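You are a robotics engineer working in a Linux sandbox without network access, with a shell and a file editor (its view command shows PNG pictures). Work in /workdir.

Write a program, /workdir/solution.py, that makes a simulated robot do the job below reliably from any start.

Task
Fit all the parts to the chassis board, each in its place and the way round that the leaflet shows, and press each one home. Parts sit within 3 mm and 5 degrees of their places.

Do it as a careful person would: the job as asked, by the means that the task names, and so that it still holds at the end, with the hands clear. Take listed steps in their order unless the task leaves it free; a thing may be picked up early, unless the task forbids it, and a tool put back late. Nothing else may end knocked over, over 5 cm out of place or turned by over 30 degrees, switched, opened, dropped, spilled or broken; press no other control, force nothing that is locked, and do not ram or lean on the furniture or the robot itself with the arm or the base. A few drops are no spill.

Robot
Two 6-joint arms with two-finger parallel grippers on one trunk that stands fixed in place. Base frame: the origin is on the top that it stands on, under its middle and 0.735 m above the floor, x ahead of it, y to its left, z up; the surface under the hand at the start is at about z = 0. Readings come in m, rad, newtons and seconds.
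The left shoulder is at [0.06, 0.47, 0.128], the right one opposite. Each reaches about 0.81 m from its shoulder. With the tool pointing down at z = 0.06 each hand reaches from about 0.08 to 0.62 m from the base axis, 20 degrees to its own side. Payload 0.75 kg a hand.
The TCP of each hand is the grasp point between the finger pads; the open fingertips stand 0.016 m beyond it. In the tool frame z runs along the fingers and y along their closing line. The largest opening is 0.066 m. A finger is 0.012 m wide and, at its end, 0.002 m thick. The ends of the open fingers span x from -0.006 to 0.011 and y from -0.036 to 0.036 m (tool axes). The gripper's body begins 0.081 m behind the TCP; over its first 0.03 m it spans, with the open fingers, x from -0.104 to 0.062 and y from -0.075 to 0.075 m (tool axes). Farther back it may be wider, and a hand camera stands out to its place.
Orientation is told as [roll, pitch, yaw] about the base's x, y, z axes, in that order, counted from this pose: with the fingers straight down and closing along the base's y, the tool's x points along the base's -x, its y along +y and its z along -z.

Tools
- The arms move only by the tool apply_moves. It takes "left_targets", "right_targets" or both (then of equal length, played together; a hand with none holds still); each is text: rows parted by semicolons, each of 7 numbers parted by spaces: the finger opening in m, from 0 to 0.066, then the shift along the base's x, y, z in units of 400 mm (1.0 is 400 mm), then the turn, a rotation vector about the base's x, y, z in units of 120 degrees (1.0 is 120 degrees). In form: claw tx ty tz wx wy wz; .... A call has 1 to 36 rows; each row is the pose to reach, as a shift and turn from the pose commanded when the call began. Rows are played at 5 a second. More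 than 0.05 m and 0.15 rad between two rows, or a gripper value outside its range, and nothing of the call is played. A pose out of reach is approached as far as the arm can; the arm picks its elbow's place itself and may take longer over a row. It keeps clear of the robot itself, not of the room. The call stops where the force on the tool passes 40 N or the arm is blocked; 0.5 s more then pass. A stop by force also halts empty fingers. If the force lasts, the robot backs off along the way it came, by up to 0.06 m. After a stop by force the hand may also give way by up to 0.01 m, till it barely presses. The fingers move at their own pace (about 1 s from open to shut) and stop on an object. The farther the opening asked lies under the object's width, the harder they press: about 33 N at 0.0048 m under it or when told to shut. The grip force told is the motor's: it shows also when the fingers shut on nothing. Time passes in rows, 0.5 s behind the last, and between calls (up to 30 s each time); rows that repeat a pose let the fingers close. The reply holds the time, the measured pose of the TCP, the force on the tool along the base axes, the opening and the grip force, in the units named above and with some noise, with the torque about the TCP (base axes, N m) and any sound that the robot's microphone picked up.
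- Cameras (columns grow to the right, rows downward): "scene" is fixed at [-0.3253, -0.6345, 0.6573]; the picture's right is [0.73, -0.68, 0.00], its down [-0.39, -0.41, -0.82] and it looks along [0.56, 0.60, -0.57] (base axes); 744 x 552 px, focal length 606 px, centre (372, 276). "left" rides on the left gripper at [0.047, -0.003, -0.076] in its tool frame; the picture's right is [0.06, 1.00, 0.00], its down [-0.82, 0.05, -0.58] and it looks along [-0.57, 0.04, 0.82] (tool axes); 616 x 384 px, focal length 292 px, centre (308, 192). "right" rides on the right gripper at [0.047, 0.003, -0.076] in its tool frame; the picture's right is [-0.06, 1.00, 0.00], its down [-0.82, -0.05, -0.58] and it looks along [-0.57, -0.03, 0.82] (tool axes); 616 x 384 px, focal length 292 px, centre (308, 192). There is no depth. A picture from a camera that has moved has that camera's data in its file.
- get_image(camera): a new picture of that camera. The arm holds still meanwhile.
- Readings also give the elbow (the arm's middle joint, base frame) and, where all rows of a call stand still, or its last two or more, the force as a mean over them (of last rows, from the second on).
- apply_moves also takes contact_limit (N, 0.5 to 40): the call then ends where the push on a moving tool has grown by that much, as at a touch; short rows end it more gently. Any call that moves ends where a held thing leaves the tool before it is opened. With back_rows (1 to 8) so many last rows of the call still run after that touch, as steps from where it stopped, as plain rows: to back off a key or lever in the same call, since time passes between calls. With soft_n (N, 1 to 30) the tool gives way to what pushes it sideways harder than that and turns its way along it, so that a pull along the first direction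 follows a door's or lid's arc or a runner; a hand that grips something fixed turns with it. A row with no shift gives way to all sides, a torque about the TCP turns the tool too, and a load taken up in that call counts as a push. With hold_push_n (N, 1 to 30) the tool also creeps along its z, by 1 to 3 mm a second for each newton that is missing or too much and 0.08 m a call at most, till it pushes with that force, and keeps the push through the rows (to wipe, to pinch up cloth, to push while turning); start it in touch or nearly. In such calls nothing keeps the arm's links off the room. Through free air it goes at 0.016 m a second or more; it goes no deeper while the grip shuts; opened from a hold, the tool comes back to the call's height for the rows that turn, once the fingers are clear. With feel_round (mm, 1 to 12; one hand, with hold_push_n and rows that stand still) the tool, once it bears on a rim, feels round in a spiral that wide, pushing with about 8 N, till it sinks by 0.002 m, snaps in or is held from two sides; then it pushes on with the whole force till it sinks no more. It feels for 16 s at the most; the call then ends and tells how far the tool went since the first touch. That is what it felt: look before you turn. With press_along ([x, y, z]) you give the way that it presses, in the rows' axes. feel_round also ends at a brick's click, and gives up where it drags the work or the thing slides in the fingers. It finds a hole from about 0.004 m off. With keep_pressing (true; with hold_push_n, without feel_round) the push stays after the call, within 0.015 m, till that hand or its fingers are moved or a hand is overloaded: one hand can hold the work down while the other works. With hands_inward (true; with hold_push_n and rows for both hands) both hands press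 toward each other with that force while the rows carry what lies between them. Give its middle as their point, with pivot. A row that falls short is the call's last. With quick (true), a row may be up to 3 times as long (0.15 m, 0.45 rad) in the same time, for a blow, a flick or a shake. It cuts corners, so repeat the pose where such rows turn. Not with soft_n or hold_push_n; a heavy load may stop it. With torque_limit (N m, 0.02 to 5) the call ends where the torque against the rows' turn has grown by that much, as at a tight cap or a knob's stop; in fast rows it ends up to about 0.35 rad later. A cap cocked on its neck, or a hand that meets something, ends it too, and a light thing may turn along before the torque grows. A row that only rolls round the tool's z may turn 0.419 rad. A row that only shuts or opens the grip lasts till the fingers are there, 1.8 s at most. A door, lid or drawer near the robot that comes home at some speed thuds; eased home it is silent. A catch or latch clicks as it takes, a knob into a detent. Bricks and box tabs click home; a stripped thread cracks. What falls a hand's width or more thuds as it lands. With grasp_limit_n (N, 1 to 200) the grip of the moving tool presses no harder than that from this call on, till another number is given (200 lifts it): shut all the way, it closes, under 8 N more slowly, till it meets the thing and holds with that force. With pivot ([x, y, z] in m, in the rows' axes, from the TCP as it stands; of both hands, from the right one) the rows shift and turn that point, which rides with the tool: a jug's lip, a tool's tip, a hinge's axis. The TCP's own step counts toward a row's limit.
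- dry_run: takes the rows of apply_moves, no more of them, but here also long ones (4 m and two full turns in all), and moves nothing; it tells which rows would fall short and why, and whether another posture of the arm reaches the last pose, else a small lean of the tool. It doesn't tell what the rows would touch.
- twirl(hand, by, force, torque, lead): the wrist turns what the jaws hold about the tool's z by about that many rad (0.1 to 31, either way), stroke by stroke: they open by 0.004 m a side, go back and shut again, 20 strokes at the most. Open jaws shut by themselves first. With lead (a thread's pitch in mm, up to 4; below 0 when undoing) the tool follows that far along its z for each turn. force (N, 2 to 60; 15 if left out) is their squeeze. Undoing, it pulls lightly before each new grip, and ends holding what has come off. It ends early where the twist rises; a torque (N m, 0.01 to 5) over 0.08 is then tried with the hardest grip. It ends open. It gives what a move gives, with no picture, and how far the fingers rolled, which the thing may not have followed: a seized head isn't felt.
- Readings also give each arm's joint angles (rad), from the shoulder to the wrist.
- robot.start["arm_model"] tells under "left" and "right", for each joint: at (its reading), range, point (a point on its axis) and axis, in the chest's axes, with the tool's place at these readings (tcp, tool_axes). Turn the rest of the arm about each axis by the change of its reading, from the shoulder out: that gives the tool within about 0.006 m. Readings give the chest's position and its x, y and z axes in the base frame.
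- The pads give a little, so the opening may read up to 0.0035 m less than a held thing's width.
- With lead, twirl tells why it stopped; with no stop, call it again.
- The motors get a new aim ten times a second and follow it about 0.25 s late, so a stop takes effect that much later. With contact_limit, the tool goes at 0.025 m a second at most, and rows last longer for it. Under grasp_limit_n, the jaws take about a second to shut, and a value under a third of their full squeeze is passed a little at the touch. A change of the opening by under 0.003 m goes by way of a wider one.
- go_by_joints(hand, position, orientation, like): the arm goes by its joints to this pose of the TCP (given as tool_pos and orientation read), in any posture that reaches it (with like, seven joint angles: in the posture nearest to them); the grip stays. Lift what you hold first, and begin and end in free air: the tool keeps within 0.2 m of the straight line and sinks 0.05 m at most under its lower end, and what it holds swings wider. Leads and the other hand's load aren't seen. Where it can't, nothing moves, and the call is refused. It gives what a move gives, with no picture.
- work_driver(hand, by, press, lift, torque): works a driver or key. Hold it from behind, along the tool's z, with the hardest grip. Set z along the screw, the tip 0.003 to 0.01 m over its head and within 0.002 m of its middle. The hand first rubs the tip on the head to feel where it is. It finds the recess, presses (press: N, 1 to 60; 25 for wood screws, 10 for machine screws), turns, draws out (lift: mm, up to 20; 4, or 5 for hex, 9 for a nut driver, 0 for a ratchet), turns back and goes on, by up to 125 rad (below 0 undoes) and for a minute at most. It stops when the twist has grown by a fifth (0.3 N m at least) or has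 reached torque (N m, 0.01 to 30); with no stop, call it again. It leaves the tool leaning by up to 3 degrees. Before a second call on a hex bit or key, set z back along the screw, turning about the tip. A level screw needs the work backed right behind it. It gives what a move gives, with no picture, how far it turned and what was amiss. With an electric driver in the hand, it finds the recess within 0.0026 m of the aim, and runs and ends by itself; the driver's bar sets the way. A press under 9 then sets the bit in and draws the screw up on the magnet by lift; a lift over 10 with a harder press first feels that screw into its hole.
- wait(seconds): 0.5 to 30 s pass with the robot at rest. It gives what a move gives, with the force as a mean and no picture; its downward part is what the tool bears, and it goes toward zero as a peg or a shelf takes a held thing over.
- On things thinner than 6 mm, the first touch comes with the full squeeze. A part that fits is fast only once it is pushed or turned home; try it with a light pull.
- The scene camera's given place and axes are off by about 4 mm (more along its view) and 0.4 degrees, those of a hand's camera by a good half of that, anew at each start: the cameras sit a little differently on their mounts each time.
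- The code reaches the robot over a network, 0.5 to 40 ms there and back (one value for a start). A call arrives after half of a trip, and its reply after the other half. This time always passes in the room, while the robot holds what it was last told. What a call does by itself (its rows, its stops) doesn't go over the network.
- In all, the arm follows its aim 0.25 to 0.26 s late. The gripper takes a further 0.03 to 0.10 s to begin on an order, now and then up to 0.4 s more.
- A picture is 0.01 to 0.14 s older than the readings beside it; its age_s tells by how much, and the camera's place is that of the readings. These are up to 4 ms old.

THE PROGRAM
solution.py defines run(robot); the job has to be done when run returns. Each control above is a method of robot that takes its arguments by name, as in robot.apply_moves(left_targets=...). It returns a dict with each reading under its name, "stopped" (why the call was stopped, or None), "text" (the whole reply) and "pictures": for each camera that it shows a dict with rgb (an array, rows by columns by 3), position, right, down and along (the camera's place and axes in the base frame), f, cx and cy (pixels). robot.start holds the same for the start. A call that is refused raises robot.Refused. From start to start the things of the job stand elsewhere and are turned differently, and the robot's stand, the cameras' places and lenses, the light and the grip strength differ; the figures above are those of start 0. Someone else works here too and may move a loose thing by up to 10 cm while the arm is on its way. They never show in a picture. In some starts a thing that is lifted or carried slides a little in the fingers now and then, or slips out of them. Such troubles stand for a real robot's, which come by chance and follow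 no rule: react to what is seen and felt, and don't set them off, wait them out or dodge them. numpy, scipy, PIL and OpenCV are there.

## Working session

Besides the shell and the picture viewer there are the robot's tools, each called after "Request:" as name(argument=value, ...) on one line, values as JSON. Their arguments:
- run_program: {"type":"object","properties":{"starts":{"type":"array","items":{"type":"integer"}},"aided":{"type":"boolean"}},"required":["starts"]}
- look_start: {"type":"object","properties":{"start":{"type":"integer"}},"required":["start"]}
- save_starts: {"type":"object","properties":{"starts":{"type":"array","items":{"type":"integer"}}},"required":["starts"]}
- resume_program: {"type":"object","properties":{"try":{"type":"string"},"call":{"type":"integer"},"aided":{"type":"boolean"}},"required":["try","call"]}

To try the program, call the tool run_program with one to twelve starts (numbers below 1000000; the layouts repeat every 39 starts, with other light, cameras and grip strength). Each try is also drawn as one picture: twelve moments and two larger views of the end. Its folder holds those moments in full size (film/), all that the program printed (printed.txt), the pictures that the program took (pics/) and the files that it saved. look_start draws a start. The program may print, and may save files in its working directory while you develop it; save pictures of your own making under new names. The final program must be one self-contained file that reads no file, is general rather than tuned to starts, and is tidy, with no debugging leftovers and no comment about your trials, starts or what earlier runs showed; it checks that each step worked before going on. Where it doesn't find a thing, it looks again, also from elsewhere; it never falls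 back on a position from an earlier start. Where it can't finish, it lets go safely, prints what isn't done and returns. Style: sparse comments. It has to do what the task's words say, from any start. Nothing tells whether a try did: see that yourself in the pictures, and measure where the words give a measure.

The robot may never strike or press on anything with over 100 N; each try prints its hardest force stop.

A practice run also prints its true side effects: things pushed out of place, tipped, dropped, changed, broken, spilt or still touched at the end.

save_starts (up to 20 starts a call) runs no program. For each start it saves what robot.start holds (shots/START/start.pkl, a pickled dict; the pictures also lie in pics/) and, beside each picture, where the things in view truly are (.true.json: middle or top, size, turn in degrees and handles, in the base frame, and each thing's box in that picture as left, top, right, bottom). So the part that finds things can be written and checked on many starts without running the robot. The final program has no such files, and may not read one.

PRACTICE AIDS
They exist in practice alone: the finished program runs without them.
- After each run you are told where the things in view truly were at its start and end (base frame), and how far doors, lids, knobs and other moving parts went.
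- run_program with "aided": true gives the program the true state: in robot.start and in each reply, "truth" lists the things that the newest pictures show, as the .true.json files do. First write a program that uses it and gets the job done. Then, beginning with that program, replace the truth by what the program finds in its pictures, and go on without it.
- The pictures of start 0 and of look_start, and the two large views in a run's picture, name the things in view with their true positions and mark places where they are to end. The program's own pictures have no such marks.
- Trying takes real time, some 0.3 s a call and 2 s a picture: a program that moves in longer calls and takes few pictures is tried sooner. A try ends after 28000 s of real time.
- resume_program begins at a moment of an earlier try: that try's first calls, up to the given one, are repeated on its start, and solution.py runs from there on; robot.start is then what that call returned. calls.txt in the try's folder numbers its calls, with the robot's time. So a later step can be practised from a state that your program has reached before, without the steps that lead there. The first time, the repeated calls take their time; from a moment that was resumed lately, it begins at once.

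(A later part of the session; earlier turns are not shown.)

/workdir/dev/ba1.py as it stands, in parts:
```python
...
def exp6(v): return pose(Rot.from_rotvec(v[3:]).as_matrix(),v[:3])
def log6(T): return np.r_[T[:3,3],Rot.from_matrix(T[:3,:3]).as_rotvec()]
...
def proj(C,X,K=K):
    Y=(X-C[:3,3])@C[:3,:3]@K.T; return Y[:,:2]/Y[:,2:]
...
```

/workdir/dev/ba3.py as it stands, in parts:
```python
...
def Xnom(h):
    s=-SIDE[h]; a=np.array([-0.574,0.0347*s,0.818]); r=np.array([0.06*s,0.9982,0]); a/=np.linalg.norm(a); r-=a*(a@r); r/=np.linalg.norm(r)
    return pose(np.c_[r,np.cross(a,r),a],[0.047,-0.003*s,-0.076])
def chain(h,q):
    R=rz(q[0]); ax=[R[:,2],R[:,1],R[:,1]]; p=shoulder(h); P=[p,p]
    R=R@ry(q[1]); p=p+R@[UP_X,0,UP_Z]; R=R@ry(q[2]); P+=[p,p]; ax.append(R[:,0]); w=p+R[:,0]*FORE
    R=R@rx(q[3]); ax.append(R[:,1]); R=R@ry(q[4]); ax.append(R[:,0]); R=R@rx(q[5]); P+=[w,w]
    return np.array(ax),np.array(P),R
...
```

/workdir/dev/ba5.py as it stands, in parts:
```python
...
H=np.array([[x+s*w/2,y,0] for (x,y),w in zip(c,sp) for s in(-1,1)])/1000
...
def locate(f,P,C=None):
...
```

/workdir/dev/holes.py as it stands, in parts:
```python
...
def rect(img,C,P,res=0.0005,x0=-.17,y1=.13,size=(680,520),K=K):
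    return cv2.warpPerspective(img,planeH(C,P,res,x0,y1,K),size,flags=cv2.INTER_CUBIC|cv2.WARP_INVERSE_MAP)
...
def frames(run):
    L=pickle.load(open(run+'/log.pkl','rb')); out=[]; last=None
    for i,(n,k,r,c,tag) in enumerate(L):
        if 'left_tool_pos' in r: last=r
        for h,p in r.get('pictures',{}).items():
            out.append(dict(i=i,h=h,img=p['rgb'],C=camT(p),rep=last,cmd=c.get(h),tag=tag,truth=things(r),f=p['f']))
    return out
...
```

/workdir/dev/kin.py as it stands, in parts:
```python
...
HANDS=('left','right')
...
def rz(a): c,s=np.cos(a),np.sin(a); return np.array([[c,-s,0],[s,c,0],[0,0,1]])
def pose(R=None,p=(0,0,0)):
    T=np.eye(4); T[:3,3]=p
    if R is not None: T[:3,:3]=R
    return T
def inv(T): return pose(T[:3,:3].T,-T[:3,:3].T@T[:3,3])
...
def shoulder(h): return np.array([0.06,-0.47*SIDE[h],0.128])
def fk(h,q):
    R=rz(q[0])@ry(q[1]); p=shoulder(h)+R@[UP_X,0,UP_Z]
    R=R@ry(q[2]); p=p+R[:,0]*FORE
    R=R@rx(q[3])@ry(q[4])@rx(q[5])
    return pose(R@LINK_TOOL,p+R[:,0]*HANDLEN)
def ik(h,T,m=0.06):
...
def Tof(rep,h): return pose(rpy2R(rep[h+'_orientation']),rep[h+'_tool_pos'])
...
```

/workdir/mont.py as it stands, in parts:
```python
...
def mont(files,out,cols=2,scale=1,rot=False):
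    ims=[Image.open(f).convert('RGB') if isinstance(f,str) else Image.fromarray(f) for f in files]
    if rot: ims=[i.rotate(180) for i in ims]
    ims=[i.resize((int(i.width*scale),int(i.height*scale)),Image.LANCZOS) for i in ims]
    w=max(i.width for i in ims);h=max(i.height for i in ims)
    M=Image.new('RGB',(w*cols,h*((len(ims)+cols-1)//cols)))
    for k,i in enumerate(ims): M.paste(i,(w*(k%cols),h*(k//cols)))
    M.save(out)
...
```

Request:
run_program(starts=[2,0,35,21,15,20,29,5,8,14], aided=true)

```text
start 2: the program ran to its end; ended at 228 s after 177 calls; force stops 0; side effects: none; picture: runs/007_start2/film.png
truly, at the start (base frame, m): chassis board middle [0.305, 0.03, 0.027], turned -90.0 degrees; green module card middle [0.412, 0.31, 0.043], turned -90.0 degrees; red module card middle [0.33, -0.18, 0.043], turned -90.0 degrees; blue module card middle [0.248, 0.38, 0.043], turned -90.0 degrees; yellow module card middle [0.412, -0.18, 0.043], turned -90.0 degrees; flyback transformer middle [0.177, 0.21, 0.028], turned 164.0 degrees; silver heat sink middle [0.189, -0.31, 0.021], turned -140.0 degrees; yellow transformer middle [0.382, -0.397, 0.019], turned -106.0 degrees; gold heat sink middle [0.464, 0.356, 0.022], turned -137.0 degrees; tuner can middle [0.408, 0.24, 0.04], turned -90.0 degrees; large blue capacitor middle [0.505, -0.236, 0.012], turned 78.0 degrees; small brown capacitor middle [0.18, 0.479, 0.01], turned -173.0 degrees; delay line middle [0.19, 0.323, 0.016], turned 7.0 degrees; long chip middle [0.316, -0.408, 0.007], turned -37.0 degrees; mains choke middle [0.479, -0.042, 0.014], turned -89.0 degrees; fuse carrier middle [0.471, 0.448, 0.011], turned -113.0 degrees
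truly, at the end (base frame, m): chassis board middle [0.305, 0.03, 0.027], turned -90.0 degrees; green module card middle [0.412, 0.31, 0.043], turned -90.0 degrees; red module card middle [0.33, -0.18, 0.043], turned -90.0 degrees; blue module card middle [0.248, 0.38, 0.043], turned -90.0 degrees; yellow module card middle [0.412, -0.18, 0.043], turned -90.0 degrees; flyback transformer middle [0.177, 0.21, 0.028], turned 164.0 degrees; silver heat sink middle [0.189, -0.31, 0.021], turned -140.0 degrees; yellow transformer middle [0.382, -0.397, 0.019], turned -106.0 degrees; gold heat sink middle [0.464, 0.356, 0.022], turned -137.0 degrees; tuner can middle [0.408, 0.24, 0.04], turned -90.0 degrees; large blue capacitor middle [0.505, -0.236, 0.012], turned 78.0 degrees; small brown capacitor middle [0.18, 0.479, 0.01], turned -173.0 degrees; delay line middle [0.19, 0.323, 0.016], turned 7.0 degrees; long chip middle [0.316, -0.408, 0.007], turned -37.0 degrees; fuse carrier middle [0.471, 0.448, 0.011], turned -113.0 degrees; blue relay middle [0.457, -0.384, 0.011], turned 118.0 degrees
0 0 [0.2707, -0.0117, 0.1735] [0.2713, 0.0202, 0.1662]
0 90 [0.2605, -0.006, 0.167] [0.2592, 0.0097, 0.1738]
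90 90 [0.2605, -0.0053, 0.1688] [0.2575, 0.0107, 0.1754]
-90 90 [0.2604, -0.006, 0.1676] [0.2595, 0.0124, 0.1725]
real 290.5128939151764 16

start 0: the program ran to its end; ended at 162 s after 122 calls; force stops 0; side effects: none; picture: runs/007_start0/film.png
truly, at the start (base frame, m): chassis board middle [0.302, -0.021, 0.027], turned -91.0 degrees; green module card middle [0.412, 0.258, 0.043], turned -91.0 degrees; red module card middle [0.325, -0.231, 0.043], turned -91.0 degrees; blue module card middle [0.249, 0.33, 0.043], turned -91.0 degrees; yellow module card middle [0.407, -0.232, 0.043], turned -91.0 degrees; flyback transformer middle [0.41, 0.421, 0.018], turned 111.0 degrees; silver heat sink middle [0.413, -0.429, 0.017], turned 39.0 degrees; yellow transformer middle [0.331, -0.45, 0.018], turned -67.0 degrees; gold heat sink middle [0.452, 0.14, 0.022], turned 156.0 degrees; tuner can middle [0.508, 0.329, 0.008], turned 158.0 degrees; large blue capacitor middle [0.111, -0.31, 0.013], turned 76.0 degrees; small brown capacitor middle [0.202, 0.404, 0.01], turned -44.0 degrees; delay line middle [0.185, 0.319, 0.016], turned -86.0 degrees; mains choke middle [0.26, -0.457, 0.008], turned 134.0 degrees; fuse carrier middle [0.259, 0.379, 0.022], turned 159.0 degrees; blue relay middle [0.485, -0.308, 0.008], turned -67.0 degrees
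truly, at the end (base frame, m): chassis board middle [0.302, -0.021, 0.027], turned -91.0 degrees; green module card middle [0.412, 0.258, 0.043], turned -91.0 degrees; red module card middle [0.325, -0.231, 0.043], turned -91.0 degrees; blue module card middle [0.249, 0.33, 0.043], turned -91.0 degrees; yellow module card middle [0.407, -0.232, 0.043], turned -91.0 degrees; flyback transformer middle [0.41, 0.421, 0.018], turned 111.0 degrees; yellow transformer middle [0.331, -0.45, 0.018], turned -67.0 degrees; gold heat sink middle [0.452, 0.14, 0.022], turned 156.0 degrees; tuner can middle [0.508, 0.329, 0.008], turned 158.0 degrees; large blue capacitor middle [0.111, -0.31, 0.013], turned 76.0 degrees; small brown capacitor middle [0.202, 0.404, 0.01], turned -44.0 degrees; delay line middle [0.185, 0.319, 0.016], turned -86.0 degrees; long chip middle [0.2, -0.451, 0.007], turned 74.0 degrees; mains choke middle [0.26, -0.457, 0.008], turned 134.0 degrees; fuse carrier middle [0.259, 0.379, 0.022], turned 159.0 degrees; blue relay middle [0.485, -0.308, 0.008], turned -67.0 degrees
real 226.64339423179626 17

start 35: the program ran to its end; ended at 139 s after 113 calls; force stops 0; side effects: none; picture: runs/007_start35/film.png
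truly, at the start (base frame, m): chassis board middle [0.355, -0.02, 0.027], turned -90.0 degrees; green module card middle [0.462, 0.26, 0.043], turned -90.0 degrees; red module card middle [0.38, -0.23, 0.043], turned -90.0 degrees; blue module card middle [0.298, 0.33, 0.043], turned -90.0 degrees; yellow module card middle [0.462, -0.23, 0.043], turned -90.0 degrees; flyback transformer middle [0.588, 0.276, 0.02], turned -4.0 degrees; silver heat sink middle [0.526, -0.376, 0.018], turned 75.0 degrees; yellow transformer middle [0.501, -0.171, 0.03], turned -107.0 degrees; gold heat sink middle [0.443, 0.417, 0.009], turned -80.0 degrees; tuner can middle [0.332, 0.43, 0.008], turned -40.0 degrees; large blue capacitor middle [0.377, -0.438, 0.012], turned -177.0 degrees; small brown capacitor middle [0.543, 0.21, 0.01], turned -13.0 degrees; delay line middle [0.408, 0.426, 0.009], turned 84.0 degrees; long chip middle [0.454, -0.446, 0.007], turned -21.0 degrees; mains choke middle [0.202, -0.184, 0.008], turned 94.0 degrees; fuse carrier middle [0.519, 0.375, 0.022], turned -123.0 degrees
truly, at the end (base frame, m): chassis board middle [0.355, -0.02, 0.027], turned -90.0 degrees; green module card middle [0.462, 0.26, 0.043], turned -90.0 degrees; red module card middle [0.38, -0.23, 0.043], turned -90.0 degrees; yellow module card middle [0.462, -0.23, 0.043], turned -90.0 degrees; flyback transformer middle [0.588, 0.276, 0.02], turned -4.0 degrees; yellow transformer middle [0.501, -0.171, 0.03], turned -107.0 degrees; gold heat sink middle [0.443, 0.417, 0.009], turned -80.0 degrees; tuner can middle [0.332, 0.43, 0.008], turned -40.0 degrees; large blue capacitor middle [0.377, -0.438, 0.012], turned -177.0 degrees; small brown capacitor middle [0.543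, 0.21, 0.01], turned -13.0 degrees; delay line middle [0.408, 0.426, 0.009], turned 84.0 degrees; long chip middle [0.454, -0.446, 0.007], turned -21.0 degrees; mains choke middle [0.202, -0.184, 0.008], turned 94.0 degrees; fuse carrier middle [0.519, 0.375, 0.022], turned -123.0 degrees; blue relay middle [0.306, -0.449, 0.008], turned -103.0 degrees; white thermistor middle [0.238, -0.318, 0.018], turned 88.0 degrees
real 200.80354809761047 16

start 21: the program ran to its end; ended at 170 s after 132 calls; force stops 0; side effects: none; picture: runs/007_start21/film.png
truly, at the start (base frame, m): chassis board middle [0.305, -0.12, 0.027], turned -90.0 degrees; green module card middle [0.412, 0.16, 0.043], turned -90.0 degrees; red module card middle [0.33, -0.33, 0.043], turned -90.0 degrees; blue module card middle [0.248, 0.23, 0.043], turned -90.0 degrees; yellow module card middle [0.412, -0.33, 0.043], turned -90.0 degrees; flyback transformer middle [0.558, 0.234, 0.018], turned 114.0 degrees; silver heat sink middle [0.365, -0.569, 0.009], turned -112.0 degrees; yellow transformer middle [0.446, -0.258, 0.03], turned -43.0 degrees; gold heat sink middle [0.354, 0.319, 0.009], turned -31.0 degrees; tuner can middle [0.408, 0.09, 0.04], turned -90.0 degrees; small brown capacitor middle [0.186, 0.145, 0.021], turned 91.0 degrees; delay line middle [0.148, 0.229, 0.005], turned -37.0 degrees; long chip middle [0.181, -0.378, 0.018], turned -55.0 degrees; mains choke middle [0.444, -0.562, 0.008], turned 88.0 degrees; fuse carrier middle [0.385, 0.301, 0.006], turned 178.0 degrees; blue relay middle [0.515, -0.362, 0.008], turned 140.0 degrees
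truly, at the end (base frame, m): chassis board middle [0.305, -0.12, 0.027], turned -90.0 degrees; green module card middle [0.412, 0.16, 0.043], turned -90.0 degrees; red module card middle [0.33, -0.33, 0.043], turned -90.0 degrees; blue module card middle [0.248, 0.23, 0.043], turned -90.0 degrees; yellow module card middle [0.412, -0.33, 0.043], turned -90.0 degrees; flyback transformer middle [0.558, 0.234, 0.018], turned 114.0 degrees; silver heat sink middle [0.365, -0.569, 0.009], turned -112.0 degrees; yellow transformer middle [0.446, -0.258, 0.03], turned -43.0 degrees; gold heat sink middle [0.354, 0.319, 0.009], turned -31.0 degrees; tuner can middle [0.408, 0.09, 0.04], turned -90.0 degrees; large blue capacitor middle [0.22, -0.554, 0.013], turned -19.0 degrees; small brown capacitor middle [0.186, 0.145, 0.021], turned 91.0 degrees; delay line middle [0.148, 0.229, 0.005], turned -37.0 degrees; long chip middle [0.181, -0.378, 0.018], turned -55.0 degrees; mains choke middle [0.444, -0.562, 0.008], turned 88.0 degrees; fuse carrier middle [0.385, 0.301, 0.006], turned 178.0 degrees
real 227.68159866333008 18

start 15: the program ran to its end; ended at 158 s after 130 calls; force stops 0; side effects: none; picture: runs/007_start15/film.png
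truly, at the start (base frame, m): chassis board middle [0.339, 0.045, 0.027], turned 89.0 degrees; green module card middle [0.462, 0.31, 0.043], turned -90.0 degrees; red module card middle [0.38, -0.18, 0.043], turned -90.0 degrees; blue module card middle [0.298, 0.38, 0.043], turned -90.0 degrees; yellow module card middle [0.462, -0.18, 0.043], turned -90.0 degrees; flyback transformer middle [0.58, 0.278, 0.018], turned 33.0 degrees; silver heat sink middle [0.305, -0.381, 0.014], turned -177.0 degrees; yellow transformer middle [0.199, -0.291, 0.017], turned -49.0 degrees; gold heat sink middle [0.538, 0.385, 0.014], turned -157.0 degrees; tuner can middle [0.458, 0.24, 0.04], turned -90.0 degrees; large blue capacitor middle [0.51, -0.213, 0.031], turned 93.0 degrees; small brown capacitor middle [0.322, 0.469, 0.01], turned -131.0 degrees; delay line middle [0.518, 0.466, 0.005], turned 77.0 degrees; long chip middle [0.233, -0.174, 0.018], turned 117.0 degrees; mains choke middle [0.531, -0.302, 0.009], turned 90.0 degrees; fuse carrier middle [0.221, 0.397, 0.022], turned -94.0 degrees
truly, at the end (base frame, m): chassis board middle [0.339, 0.045, 0.027], turned 89.0 degrees; red module card middle [0.38, -0.18, 0.043], turned -90.0 degrees; blue module card middle [0.298, 0.38, 0.043], turned -90.0 degrees; yellow module card middle [0.462, -0.18, 0.043], turned -90.0 degrees; silver heat sink middle [0.305, -0.381, 0.014], turned -177.0 degrees; yellow transformer middle [0.199, -0.291, 0.017], turned -49.0 degrees; gold heat sink middle [0.538, 0.385, 0.014], turned -157.0 degrees; tuner can middle [0.458, 0.24, 0.04], turned -90.0 degrees; large blue capacitor middle [0.51, -0.213, 0.031], turned 93.0 degrees; small brown capacitor middle [0.322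, 0.469, 0.01], turned -131.0 degrees; delay line middle [0.518, 0.466, 0.005], turned 77.0 degrees; long chip middle [0.233, -0.174, 0.018], turned 117.0 degrees; mains choke middle [0.531, -0.302, 0.009], turned 90.0 degrees; fuse carrier middle [0.221, 0.397, 0.022], turned -94.0 degrees; blue relay middle [0.349, -0.403, 0.01], turned -103.0 degrees; white thermistor middle [0.457, -0.414, 0.007], turned -10.0 degrees
real 225.3510046005249 16

start 20: the program ran to its end; ended at 169 s after 134 calls; force stops 0; side effects: none; picture: runs/007_start20/film.png
truly, at the start (base frame, m): chassis board middle [0.355, 0.03, 0.027], turned -90.0 degrees; green module card middle [0.462, 0.31, 0.043], turned -90.0 degrees; red module card middle [0.38, -0.18, 0.043], turned -90.0 degrees; blue module card middle [0.298, 0.38, 0.043], turned -90.0 degrees; yellow module card middle [0.462, -0.18, 0.043], turned -90.0 degrees; flyback transformer middle [0.563, 0.484, 0.018], turned 122.0 degrees; silver heat sink middle [0.516, -0.351, 0.021], turned -86.0 degrees; yellow transformer middle [0.166, -0.186, 0.014], turned -108.0 degrees; gold heat sink middle [0.532, 0.3, 0.015], turned 93.0 degrees; tuner can middle [0.239, 0.3, 0.037], turned 93.0 degrees; large blue capacitor middle [0.528, -0.405, 0.013], turned 86.0 degrees; small brown capacitor middle [0.17, 0.256, 0.01], turned -25.0 degrees; delay line middle [0.437, 0.462, 0.005], turned 88.0 degrees; long chip middle [0.236, -0.312, 0.018], turned -84.0 degrees; mains choke middle [0.311, -0.397, 0.008], turned -38.0 degrees; fuse carrier middle [0.187, 0.384, 0.006], turned -77.0 degrees
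truly, at the end (base frame, m): chassis board middle [0.355, 0.03, 0.027], turned -90.0 degrees; green module card middle [0.462, 0.31, 0.043], turned -90.0 degrees; red module card middle [0.38, -0.18, 0.043], turned -90.0 degrees; blue module card middle [0.298, 0.38, 0.043], turned -90.0 degrees; yellow module card middle [0.462, -0.18, 0.043], turned -90.0 degrees; flyback transformer middle [0.604, 0.415, 0.017], turned 84.0 degrees; silver heat sink middle [0.516, -0.351, 0.021], turned -86.0 degrees; yellow transformer middle [0.166, -0.186, 0.014], turned -108.0 degrees; gold heat sink middle [0.532, 0.3, 0.015], turned 93.0 degrees; tuner can middle [0.239, 0.3, 0.037], turned 93.0 degrees; large blue capacitor middle [0.528, -0.405, 0.013], turned 86.0 degrees; small brown capacitor middle [0.17, 0.256, 0.01], turned -25.0 degrees; delay line middle [0.437, 0.462, 0.005], turned 88.0 degrees; long chip middle [0.236, -0.312, 0.018], turned -84.0 degrees; mains choke middle [0.311, -0.397, 0.008], turned -38.0 degrees; fuse carrier middle [0.187, 0.384, 0.006], turned -77.0 degrees
real 225.19158053398132 17

start 29: the program ran to its end; ended at 165 s after 126 calls; force stops 0; side effects: none; picture: runs/007_start29/film.png
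truly, at the start (base frame, m): chassis board middle [0.355, 0.03, 0.027], turned -90.0 degrees; green module card middle [0.462, 0.31, 0.043], turned -90.0 degrees; red module card middle [0.38, -0.18, 0.043], turned -90.0 degrees; blue module card middle [0.298, 0.38, 0.043], turned -90.0 degrees; yellow module card middle [0.462, -0.18, 0.043], turned -90.0 degrees; flyback transformer middle [0.19, 0.28, 0.017], turned 102.0 degrees; silver heat sink middle [0.575, -0.215, 0.009], turned -45.0 degrees; yellow transformer middle [0.276, -0.412, 0.014], turned -131.0 degrees; gold heat sink middle [0.239, 0.438, 0.016], turned 175.0 degrees; tuner can middle [0.551, 0.4, 0.023], turned -176.0 degrees; large blue capacitor middle [0.528, -0.035, 0.021], turned 29.0 degrees; small brown capacitor middle [0.536, 0.318, 0.014], turned 64.0 degrees; delay line middle [0.493, 0.139, 0.016], turned -131.0 degrees; long chip middle [0.462, -0.415, 0.007], turned 27.0 degrees; mains choke middle [0.536, -0.334, 0.011], turned -47.0 degrees; fuse carrier middle [0.301, 0.47, 0.011], turned -30.0 degrees
truly, at the end (base frame, m): chassis board middle [0.355, 0.03, 0.027], turned -90.0 degrees; green module card middle [0.462, 0.31, 0.043], turned -90.0 degrees; red module card middle [0.38, -0.18, 0.043], turned -90.0 degrees; blue module card middle [0.298, 0.38, 0.043], turned -90.0 degrees; flyback transformer middle [0.19, 0.28, 0.017], turned 102.0 degrees; silver heat sink middle [0.575, -0.215, 0.009], turned -45.0 degrees; yellow transformer middle [0.276, -0.412, 0.014], turned -131.0 degrees; gold heat sink middle [0.239, 0.438, 0.016], turned 175.0 degrees; tuner can middle [0.551, 0.4, 0.023], turned -176.0 degrees; large blue capacitor middle [0.528, -0.035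, 0.021], turned 29.0 degrees; small brown capacitor middle [0.536, 0.318, 0.014], turned 64.0 degrees; delay line middle [0.493, 0.139, 0.016], turned -131.0 degrees; long chip middle [0.462, -0.415, 0.007], turned 27.0 degrees; mains choke middle [0.536, -0.334, 0.011], turned -47.0 degrees; fuse carrier middle [0.301, 0.47, 0.011], turned -30.0 degrees; white thermistor middle [0.314, -0.379, 0.013], turned -19.0 degrees
real 227.13924527168274 16

start 5: the program ran to its end; ended at 190 s after 143 calls; force stops 0; side effects: none; picture: runs/007_start5/film.png
truly, at the start (base frame, m): chassis board middle [0.362, 0.121, 0.027], turned -1.0 degrees; green module card middle [0.462, 0.36, 0.043], turned -90.0 degrees; red module card middle [0.38, -0.13, 0.043], turned -90.0 degrees; blue module card middle [0.298, 0.43, 0.043], turned -90.0 degrees; yellow module card middle [0.462, -0.13, 0.043], turned -90.0 degrees; flyback transformer middle [0.379, 0.36, 0.047], turned -90.0 degrees; silver heat sink middle [0.283, -0.036, 0.02], turned 53.0 degrees; yellow transformer middle [0.521, -0.39, 0.017], turned 13.0 degrees; gold heat sink middle [0.332, 0.522, 0.009], turned 37.0 degrees; tuner can middle [0.56, 0.384, 0.023], turned -14.0 degrees; large blue capacitor middle [0.328, -0.065, 0.024], turned 180.0 degrees; delay line middle [0.228, 0.434, 0.016], turned -171.0 degrees; long chip middle [0.246, -0.098, 0.018], turned 101.0 degrees; mains choke middle [0.24, -0.161, 0.019], turned 88.0 degrees; fuse carrier middle [0.544, 0.313, 0.011], turned 26.0 degrees; blue relay middle [0.372, -0.363, 0.008], turned -40.0 degrees
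truly, at the end (base frame, m): chassis board middle [0.362, 0.121, 0.027], turned -1.0 degrees; green module card middle [0.462, 0.36, 0.043], turned -90.0 degrees; red module card middle [0.38, -0.13, 0.043], turned -90.0 degrees; blue module card middle [0.298, 0.43, 0.043], turned -90.0 degrees; yellow module card middle [0.462, -0.13, 0.043], turned -90.0 degrees; flyback transformer middle [0.379, 0.36, 0.047], turned -90.0 degrees; silver heat sink middle [0.283, -0.036, 0.02], turned 53.0 degrees; yellow transformer middle [0.521, -0.39, 0.017], turned 13.0 degrees; gold heat sink middle [0.332, 0.522, 0.009], turned 37.0 degrees; tuner can middle [0.56, 0.384, 0.023], turned -14.0 degrees; large blue capacitor middle [0.328, -0.065, 0.024], turned 180.0 degrees; small brown capacitor middle [0.575, 0.457, 0.01], turned 114.0 degrees; delay line middle [0.228, 0.434, 0.016], turned -171.0 degrees; long chip middle [0.246, -0.098, 0.018], turned 101.0 degrees; mains choke middle [0.24, -0.161, 0.019], turned 88.0 degrees; fuse carrier middle [0.544, 0.313, 0.011], turned 26.0 degrees
real 255.33899188041687 18

start 8: the program ran to its end; ended at 174 s after 135 calls; force stops 0; side effects: none; picture: runs/007_start8/film.png
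truly, at the start (base frame, m): chassis board middle [0.355, 0.08, 0.027], turned -90.0 degrees; green module card middle [0.462, 0.36, 0.043], turned -90.0 degrees; red module card middle [0.38, -0.13, 0.043], turned -90.0 degrees; blue module card middle [0.298, 0.43, 0.043], turned -90.0 degrees; yellow module card middle [0.462, -0.13, 0.043], turned -90.0 degrees; flyback transformer middle [0.325, 0.537, 0.018], turned 122.0 degrees; silver heat sink middle [0.491, -0.02, 0.02], turned 94.0 degrees; yellow transformer middle [0.234, -0.338, 0.018], turned -166.0 degrees; gold heat sink middle [0.354, 0.496, 0.014], turned -82.0 degrees; tuner can middle [0.501, 0.128, 0.034], turned -4.0 degrees; large blue capacitor middle [0.476, -0.36, 0.013], turned 164.0 degrees; small brown capacitor middle [0.233, 0.332, 0.021], turned -88.0 degrees; delay line middle [0.242, 0.399, 0.02], turned -115.0 degrees; long chip middle [0.298, -0.13, 0.025], turned -90.0 degrees; mains choke middle [0.171, -0.282, 0.012], turned 15.0 degrees; fuse carrier middle [0.507, 0.182, 0.022], turned -7.0 degrees
truly, at the end (base frame, m): chassis board middle [0.355, 0.08, 0.027], turned -90.0 degrees; green module card middle [0.462, 0.36, 0.043], turned -90.0 degrees; red module card middle [0.38, -0.13, 0.043], turned -90.0 degrees; blue module card middle [0.298, 0.43, 0.043], turned -90.0 degrees; yellow module card middle [0.462, -0.13, 0.043], turned -90.0 degrees; flyback transformer middle [0.325, 0.537, 0.018], turned 122.0 degrees; silver heat sink middle [0.491, -0.02, 0.02], turned 94.0 degrees; yellow transformer middle [0.234, -0.338, 0.018], turned -166.0 degrees; gold heat sink middle [0.354, 0.496, 0.014], turned -82.0 degrees; tuner can middle [0.501, 0.128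, 0.034], turned -4.0 degrees; large blue capacitor middle [0.476, -0.36, 0.013], turned 164.0 degrees; small brown capacitor middle [0.233, 0.332, 0.021], turned -88.0 degrees; delay line middle [0.242, 0.399, 0.02], turned -115.0 degrees; long chip middle [0.298, -0.13, 0.025], turned -90.0 degrees; mains choke middle [0.171, -0.282, 0.012], turned 15.0 degrees; blue relay middle [0.565, -0.215, 0.008], turned -120.0 degrees
real 249.36767435073853 17

start 14: the program ran to its end; ended at 200 s after 154 calls; force stops 0; side effects: none; picture: runs/007_start14/film.png
truly, at the start (base frame, m): chassis board middle [0.305, -0.07, 0.027], turned -90.0 degrees; green module card middle [0.412, 0.21, 0.043], turned -90.0 degrees; red module card middle [0.33, -0.28, 0.043], turned -90.0 degrees; blue module card middle [0.248, 0.28, 0.043], turned -90.0 degrees; yellow module card middle [0.412, -0.28, 0.043], turned -90.0 degrees; flyback transformer middle [0.184, 0.254, 0.042], turned 19.0 degrees; silver heat sink middle [0.304, -0.477, 0.018], turned -4.0 degrees; yellow transformer middle [0.511, -0.339, 0.017], turned -16.0 degrees; gold heat sink middle [0.295, 0.403, 0.009], turned 10.0 degrees; tuner can middle [0.461, 0.039, 0.034], turned -177.0 degrees; large blue capacitor middle [0.412, -0.405, 0.04], turned -49.0 degrees; small brown capacitor middle [0.35, 0.342, 0.011], turned -4.0 degrees; delay line middle [0.355, 0.38, 0.005], turned 155.0 degrees; mains choke middle [0.438, -0.186, 0.019], turned -68.0 degrees; fuse carrier middle [0.5, 0.233, 0.006], turned 101.0 degrees; blue relay middle [0.25, -0.273, 0.031], turned 45.0 degrees
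truly, at the end (base frame, m): chassis board middle [0.305, -0.07, 0.027], turned -90.0 degrees; green module card middle [0.412, 0.21, 0.043], turned -90.0 degrees; red module card middle [0.33, -0.28, 0.043], turned -90.0 degrees; blue module card middle [0.248, 0.28, 0.043], turned -90.0 degrees; yellow module card middle [0.412, -0.28, 0.043], turned -90.0 degrees; flyback transformer middle [0.184, 0.254, 0.042], turned 19.0 degrees; silver heat sink middle [0.304, -0.477, 0.018], turned -4.0 degrees; yellow transformer middle [0.511, -0.339, 0.017], turned -16.0 degrees; gold heat sink middle [0.295, 0.403, 0.009], turned 10.0 degrees; tuner can middle [0.461, 0.039, 0.034], turned -177.0 degrees; large blue capacitor middle [0.412, -0.405, 0.04], turned -49.0 degrees; small brown capacitor middle [0.35, 0.342, 0.011], turned -4.0 degrees; delay line middle [0.355, 0.38, 0.005], turned 155.0 degrees; long chip middle [0.187, -0.285, 0.018], turned 110.0 degrees; mains choke middle [0.438, -0.186, 0.019], turned -68.0 degrees; fuse carrier middle [0.5, 0.233, 0.006], turned 101.0 degrees
real 265.8266005516052 18
```

```bash
cd /workdir/dev; export OPENBLAS_NUM_THREADS=1
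python3 - <<'E'
from holes import *
sys.path.insert(0,'..'); from mont import mont
import collections
F=frames('../runs/007_start2'); G=[f['img'] for f in F if f['tag']=='grip']; print(len(G))
mont([G[i] for i in(0,2,4,6,20,24)]+[f['img'] for f in F if f['tag']=='near' and f['h']!='scene'][2:5],'../tmp/m.png',3)
N=collections.Counter();S={}
for s in (0,35,21,15,20,29,5,8,14):
    for f in frames(f'../runs/007_start{s}'):
        N[f['tag']]+=1
        for n,t in f['truth'].items(): S[n]=t
print(N)
for n in list(S)[16:]: print(S[n])
E
```

```text
34
Counter({'cal': 180, 'survey': 126, None: 27, 'green module card': 27, 'red module card': 27, 'tuner can': 27, 'blue module card': 26, 'yellow module card': 23, 'large blue capacitor': 14, 'flyback transformer': 13, 'yellow transformer': 11, 'fuse carrier': 9, 'long chip': 9, 'small brown capacitor': 8, 'delay line': 8, 'blue relay': 8, 'gold heat sink': 7, 'silver heat sink': 7, 'mains choke': 6, 'white thermistor': 3})
{'name': 'long chip', 'centre': [0.187, -0.285, 0.018], 'size': [0.052, 0.015, 0.014], 'yaw': 110.0, 'tilt': 0, 'foot_top_z': [0.011, 0.025]}
{'name': 'white thermistor', 'centre': [0.515, -0.38, 0.012], 'size': [0.018, 0.014, 0.024], 'yaw': 116.0, 'tilt': 180, 'foot_top_z': [0.0, 0.025]}
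```

View /workdir/tmp/m.png

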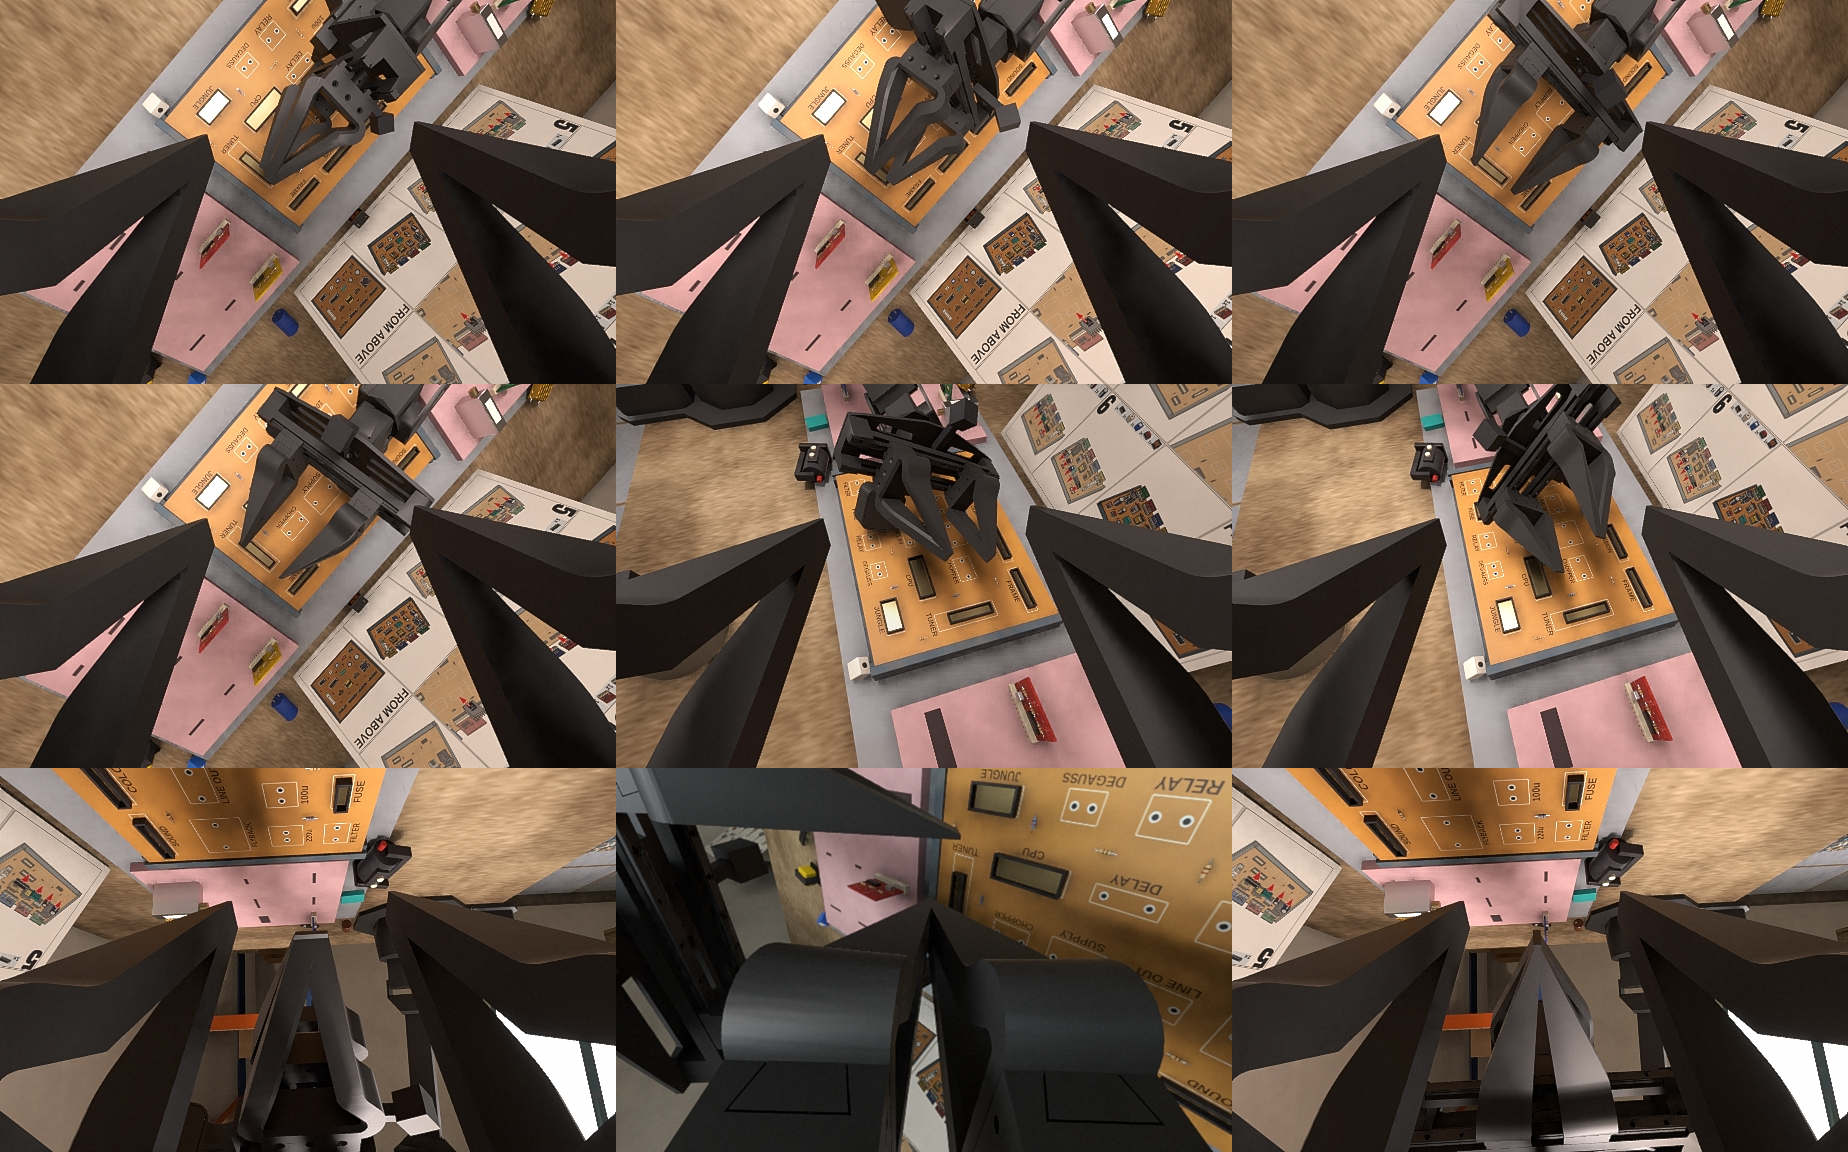

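```bash
cd /workdir/dev; export OPENBLAS_NUM_THREADS=1; cat > cal.py <<'E'
from ba5 import *
def adj(T):
    R=T[:3,:3]; A=np.zeros((6,6)); A[:3,:3]=A[3:,3:]=R; A[:3,3:]=np.cross(T[:3,3],R.T).T; return A
def jac(h,q):
    ax,P,_=chain(h,q); return np.c_[np.cross(P,ax),ax].T
SIG=np.r_[[.015,.015,.015,.04,.04,.04],[.003]*3,[.008]*3,[.0012,.0012,.004],[.003]*3]
class Cal:
    def __init__(s,F,P):
        s.X={}; s.x={h:np.zeros(18) for h in HANDS}; s.P=P
        for h in HANDS:
            X=Xnom(h); D=np.array([log6(inv(X)@inv(Tof(f['rep'],h))@f['C']) for f in F if f['h']==h]); s.X[h]=X@exp6(np.median(D,0))
    def base(s,h): S=pose(None,shoulder(h)); return S@exp6(s.x[h][6:12])@inv(S)
    def tool(s,h,T): return s.base(h)@fk(h,ik(h,T,-1)+s.x[h][:6])
    def mount(s,h): return s.X[h]@exp6(s.x[h][12:])
    def cam(s,f): h=f['h']; return s.tool(h,f['C']@inv(s.X[h]))@s.mount(h)
    def fit(s,F):
        F=[f for f in F if ik(f['h'],f['C']@inv(s.X[f['h']]),-1) is not None]
        for it in range(8):
            A=np.zeros((39,39)); g=np.zeros(39); E=[]
            for k,h in enumerate(HANDS): A[18*k:18*k+18,18*k:18*k+18]=np.diag(SIG**-2); g[18*k:18*k+18]=-s.x[h]/SIG**2
            for f in F:
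                h=f['h']; k=HANDS.index(h); C=s.cam(f); q=ik(h,f['C']@inv(s.X[h]),-1)+s.x[h][:6]
                J=np.zeros((6,39)); J[:,18*k:18*k+18]=np.c_[adj(inv(C)@s.base(h))@jac(h,q),adj(inv(C)@pose(None,shoulder(h))),np.eye(6)]; J[:,36:]=-adj(inv(C)@s.P)[:,[0,1,5]]
                e=log6(inv(C)@s.P@f['Cb'])
                if 'S' not in f:
                    Jp=np.array([(proj(f['Cb']@exp6(v*1e-6),H[f['ids']])-proj(f['Cb'],H[f['ids']])).ravel()*1e6 for v in np.eye(6)]).T
                    f['S']=np.linalg.inv(Jp.T@Jp/.1**2)
                W=np.linalg.inv(f['S']+np.diag([.0002**2]*3+[.0008**2]*3)); m=e@W@e; E.append(m); W=W/(1+m/20 if it>2 else 1)
                A+=J.T@W@J; g+=J.T@W@e
            d=np.linalg.solve(A,g)
            for k,h in enumerate(HANDS): s.x[h]=s.x[h]+d[18*k:18*k+18]
            s.P=s.P@pose(rz(d[38]),[d[36],d[37],0])
        return np.median(E),len(F)
def calib(runs,tags=('cal',None)):
    F=[f for r in runs for f in frames('../runs/'+r) if f['h']!='scene']
    b=F[0]['truth']['chassis board']; P=pose(rz(np.radians(b['yaw'])),[*b['centre'][:2],0.038])@pose(None,[.004,0,0])
    c=Cal(F,P); G=[f for f in F if f['tag'] in tags and locate(f,P)]; print(runs,c.fit(G),log6(inv(P)@c.P)[[0,1,5]]*1000)
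    return c,F
E
cat > carve.py <<'E'
from cal import *
c,F=calib(['005_start2','007_start2'])
for h in HANDS: print(c.x[h]*1000)
xs,ys,zs=np.arange(-115,75.),np.arange(-90,90.),np.arange(-170,25.)
V=np.stack(np.meshgrid(xs,ys,zs,indexing='ij'),-1).reshape(-1,3).astype(np.float32)/1000; cnt=np.zeros(len(V),np.int8); idx=np.arange(len(V))
for f in F:
    if f['tag']!='grip': continue
    C=inv(c.tool('left',Tof(f['rep'],'left')))@c.cam(f); im=f['img'].astype(int)
    m=((im[...,0]-im[...,2]>28)&(im[...,0]>100)|(im.min(2)>150)).astype(np.int8)
    u=np.round(proj(C,V[idx])).astype(int); ok=(u[:,0]>=0)&(u[:,0]<616)&(u[:,1]>=0)&(u[:,1]<384)
    cnt[idx[ok]]+=m[u[ok,1],u[ok,0]]; idx=idx[cnt[idx]<2]
O=(cnt<1).reshape(len(xs),len(ys),len(zs)); O=O&O[:,::-1][:,np.r_[0,0:179]]|O&(xs>30)[:,None,None]
O=ndi.binary_opening(O,np.ones((2,2,2))); l,n=ndi.label(O); O=l==l[115,90+35,170-60]
for z in list(range(18,-80,-4))+list(range(-80,-170,-8)):
    s=O[:,90:,z+170]
    if z>-64: s=s&(abs(xs)<36)[:,None]
    if s.any(): print(z,'x',xs[s.any(1)][[0,-1]],'y',ys[90:][s.any(0)][[0,-1]])
def dep(a): return (np.where(O.any(a),255-O.argmax(a)*255/O.shape[a],0)).astype(np.uint8)
a=np.concatenate([dep(1),dep(0)],0).T; a=cv2.resize(a,None,fx=3,fy=3,interpolation=0); cv2.imwrite('../tmp/m.png',a)
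E
python3 carve.py
```

```text
['005_start2', '007_start2'] (np.float64(1.7134423586620984), 91) [-0.2051 -1.8108  1.7116]
[  7.9302   6.7973   0.7969 -21.4122  17.263   36.8367   0.6398   0.3359   1.1118  -1.7618  -8.2774   2.2557  -1.5184   0.7472  -4.9192   2.1202  -1.2972  -0.0829]
[  7.106   -4.227   -2.7128 -21.3217  -0.1999  -9.7629  -0.6398  -0.3359  -0.3187  -1.4715   5.5524   2.0213  -0.8094  -0.8763   4.5601  -0.3969   0.0667   0.263 ]
10 x [-3.  6.] y [22. 23.]
6 x [-4.  9.] y [22. 25.]
2 x [-6. 10.] y [22. 27.]
-2 x [-7. 11.] y [23. 30.]
-6 x [-9. 12.] y [23. 30.]
-10 x [-10.  13.] y [23. 32.]
-14 x [-12.  13.] y [24. 34.]
-18 x [-13.  14.] y [24. 36.]
-22 x [-14.  15.] y [24. 37.]
-26 x [-17.  15.] y [25. 40.]
-30 x [-17.  16.] y [25. 41.]
-34 x [-19.  19.] y [26. 43.]
-38 x [-20.  21.] y [26. 43.]
-42 x [-21.  24.] y [26. 44.]
-46 x [-22.  26.] y [27. 45.]
-50 x [-24.  26.] y [27. 45.]
-54 x [-24.  25.] y [28. 45.]
-58 x [-21.  21.] y [27. 46.]
-62 x [-19.  19.] y [27. 46.]
-66 x [-19.  19.] y [27. 47.]
-70 x [-20.  18.] y [27. 64.]
-74 x [-21.  53.] y [ 0. 74.]
-78 x [-25.  56.] y [ 0. 75.]
-80 x [-29.  57.] y [ 0. 75.]
-88 x [-37.  55.] y [ 0. 77.]
-96 x [-103.   30.] y [ 0. 74.]
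-104 x [-108.   21.] y [ 0. 39.]
-112 x [-111.   12.] y [ 0. 24.]
-120 x [-111.   17.] y [ 0. 25.]
-128 x [-103.   20.] y [ 0. 24.]
-136 x [-95.  20.] y [ 0. 24.]
-144 x [-85.  17.] y [ 0. 19.]
-152 x [-28.  15.] y [ 0. 21.]
-160 x [-18.  13.] y [ 0. 13.]
-168 x [-13.  12.] y [ 0. 13.]
```

View /workdir/tmp/m.png

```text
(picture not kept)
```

```bash
cd /workdir/dev; export OPENBLAS_NUM_THREADS=1
cat > prep.py <<'E'
from cal import *
for r in sys.argv[1:]:
    c,F=calib([r]); T={}
    for f in F:
        T.update(f['truth']); f['all']=dict(T)
        try: f['W']=c.cam(f)
        except Exception: f['W']=None
        f['X']=c.mount(f['h']); f['w']=f['rep'][f['h']+'_width']; f['rep']={k:v for k,v in f['rep'].items() if k not in('pictures','truth')}
    pickle.dump((c.P,[f for f in F if f['W'] is not None]),open(f'../tmp/{r}.pkl','wb'))
E
python3 prep.py 007_start{0,35,21,15,20} & python3 prep.py 007_start{29,5,8,14}; wait
cat > mos.py <<'E'
from cal import *
def fmask(F,h):
    A=np.array([f['img'].max(2) for f in F if f['h']==h and f['w']>.064]); m=np.percentile(A,70,axis=0)<85
    m[:118]=0; return cv2.dilate(m.astype(np.uint8),np.ones((9,9)))==0
def mosaic(F,P,res,x0,y1,size,tags=('survey','cal')):
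    M={h:fmask(F,h) for h in HANDS}; S=0;Wt=0
    for f in F:
        if tags and f['tag'] not in tags: continue
        im=rect(f['img'],f['W'],P,res,x0,y1,size); m=rect(M[f['h']].astype(np.float32),f['W'],P,res,x0,y1,size)>.99
        yy,xx=np.mgrid[:size[1],:size[0]]; C=inv(P)@f['W']; d=np.stack([x0+xx*res-C[0,3],y1-yy*res-C[1,3],0*xx-C[2,3]],-1)
        w=(m*(d@C[:3,2]>0)*(C[2,3]/np.linalg.norm(d,axis=-1))**30)[...,None]; S=S+im*w; Wt=Wt+w
    return (S/(Wt+1e-30)).astype(np.uint8)
if __name__=='__main__':
    P,F=pickle.load(open('../tmp/007_start20.pkl','rb')); P=P.copy(); P[2,3]=.0255
    cv2.imwrite('../tmp/m.png',mosaic(F,P,.0005,-.45,.25,(1800,900),None)[...,::-1])
E
python3 mos.py
```

```text
['007_start29'] (np.float64(1.5960263740158405), 21) [-2.3444  4.7624  2.9362]
['007_start5'] (np.float64(2.0888723045041253), 21) [  3.6093  -4.4453 -15.0468]
['007_start8'] (np.float64(1.4032625058120316), 12) [-2.1952  3.0348  2.1614]
['007_start14'] (np.float64(1.2749066329199716), 21) [ 1.2804  0.9849 -3.4898]
['007_start0'] (np.float64(2.1649165265741206), 21) [2.2533 7.6607 7.1629]
['007_start35'] (np.float64(0.9066810370566987), 21) [-1.3204 -1.9314  7.8959]
['007_start21'] (np.float64(1.8692886881472512), 20) [-1.9783 -1.6517  6.3852]
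['007_start15'] (np.float64(1.6689777619268102), 21) [1.4092 2.3882 0.5345]
['007_start20'] (np.float64(1.4204748544325256), 22) [ 2.0988  3.2328 -5.2564]
```

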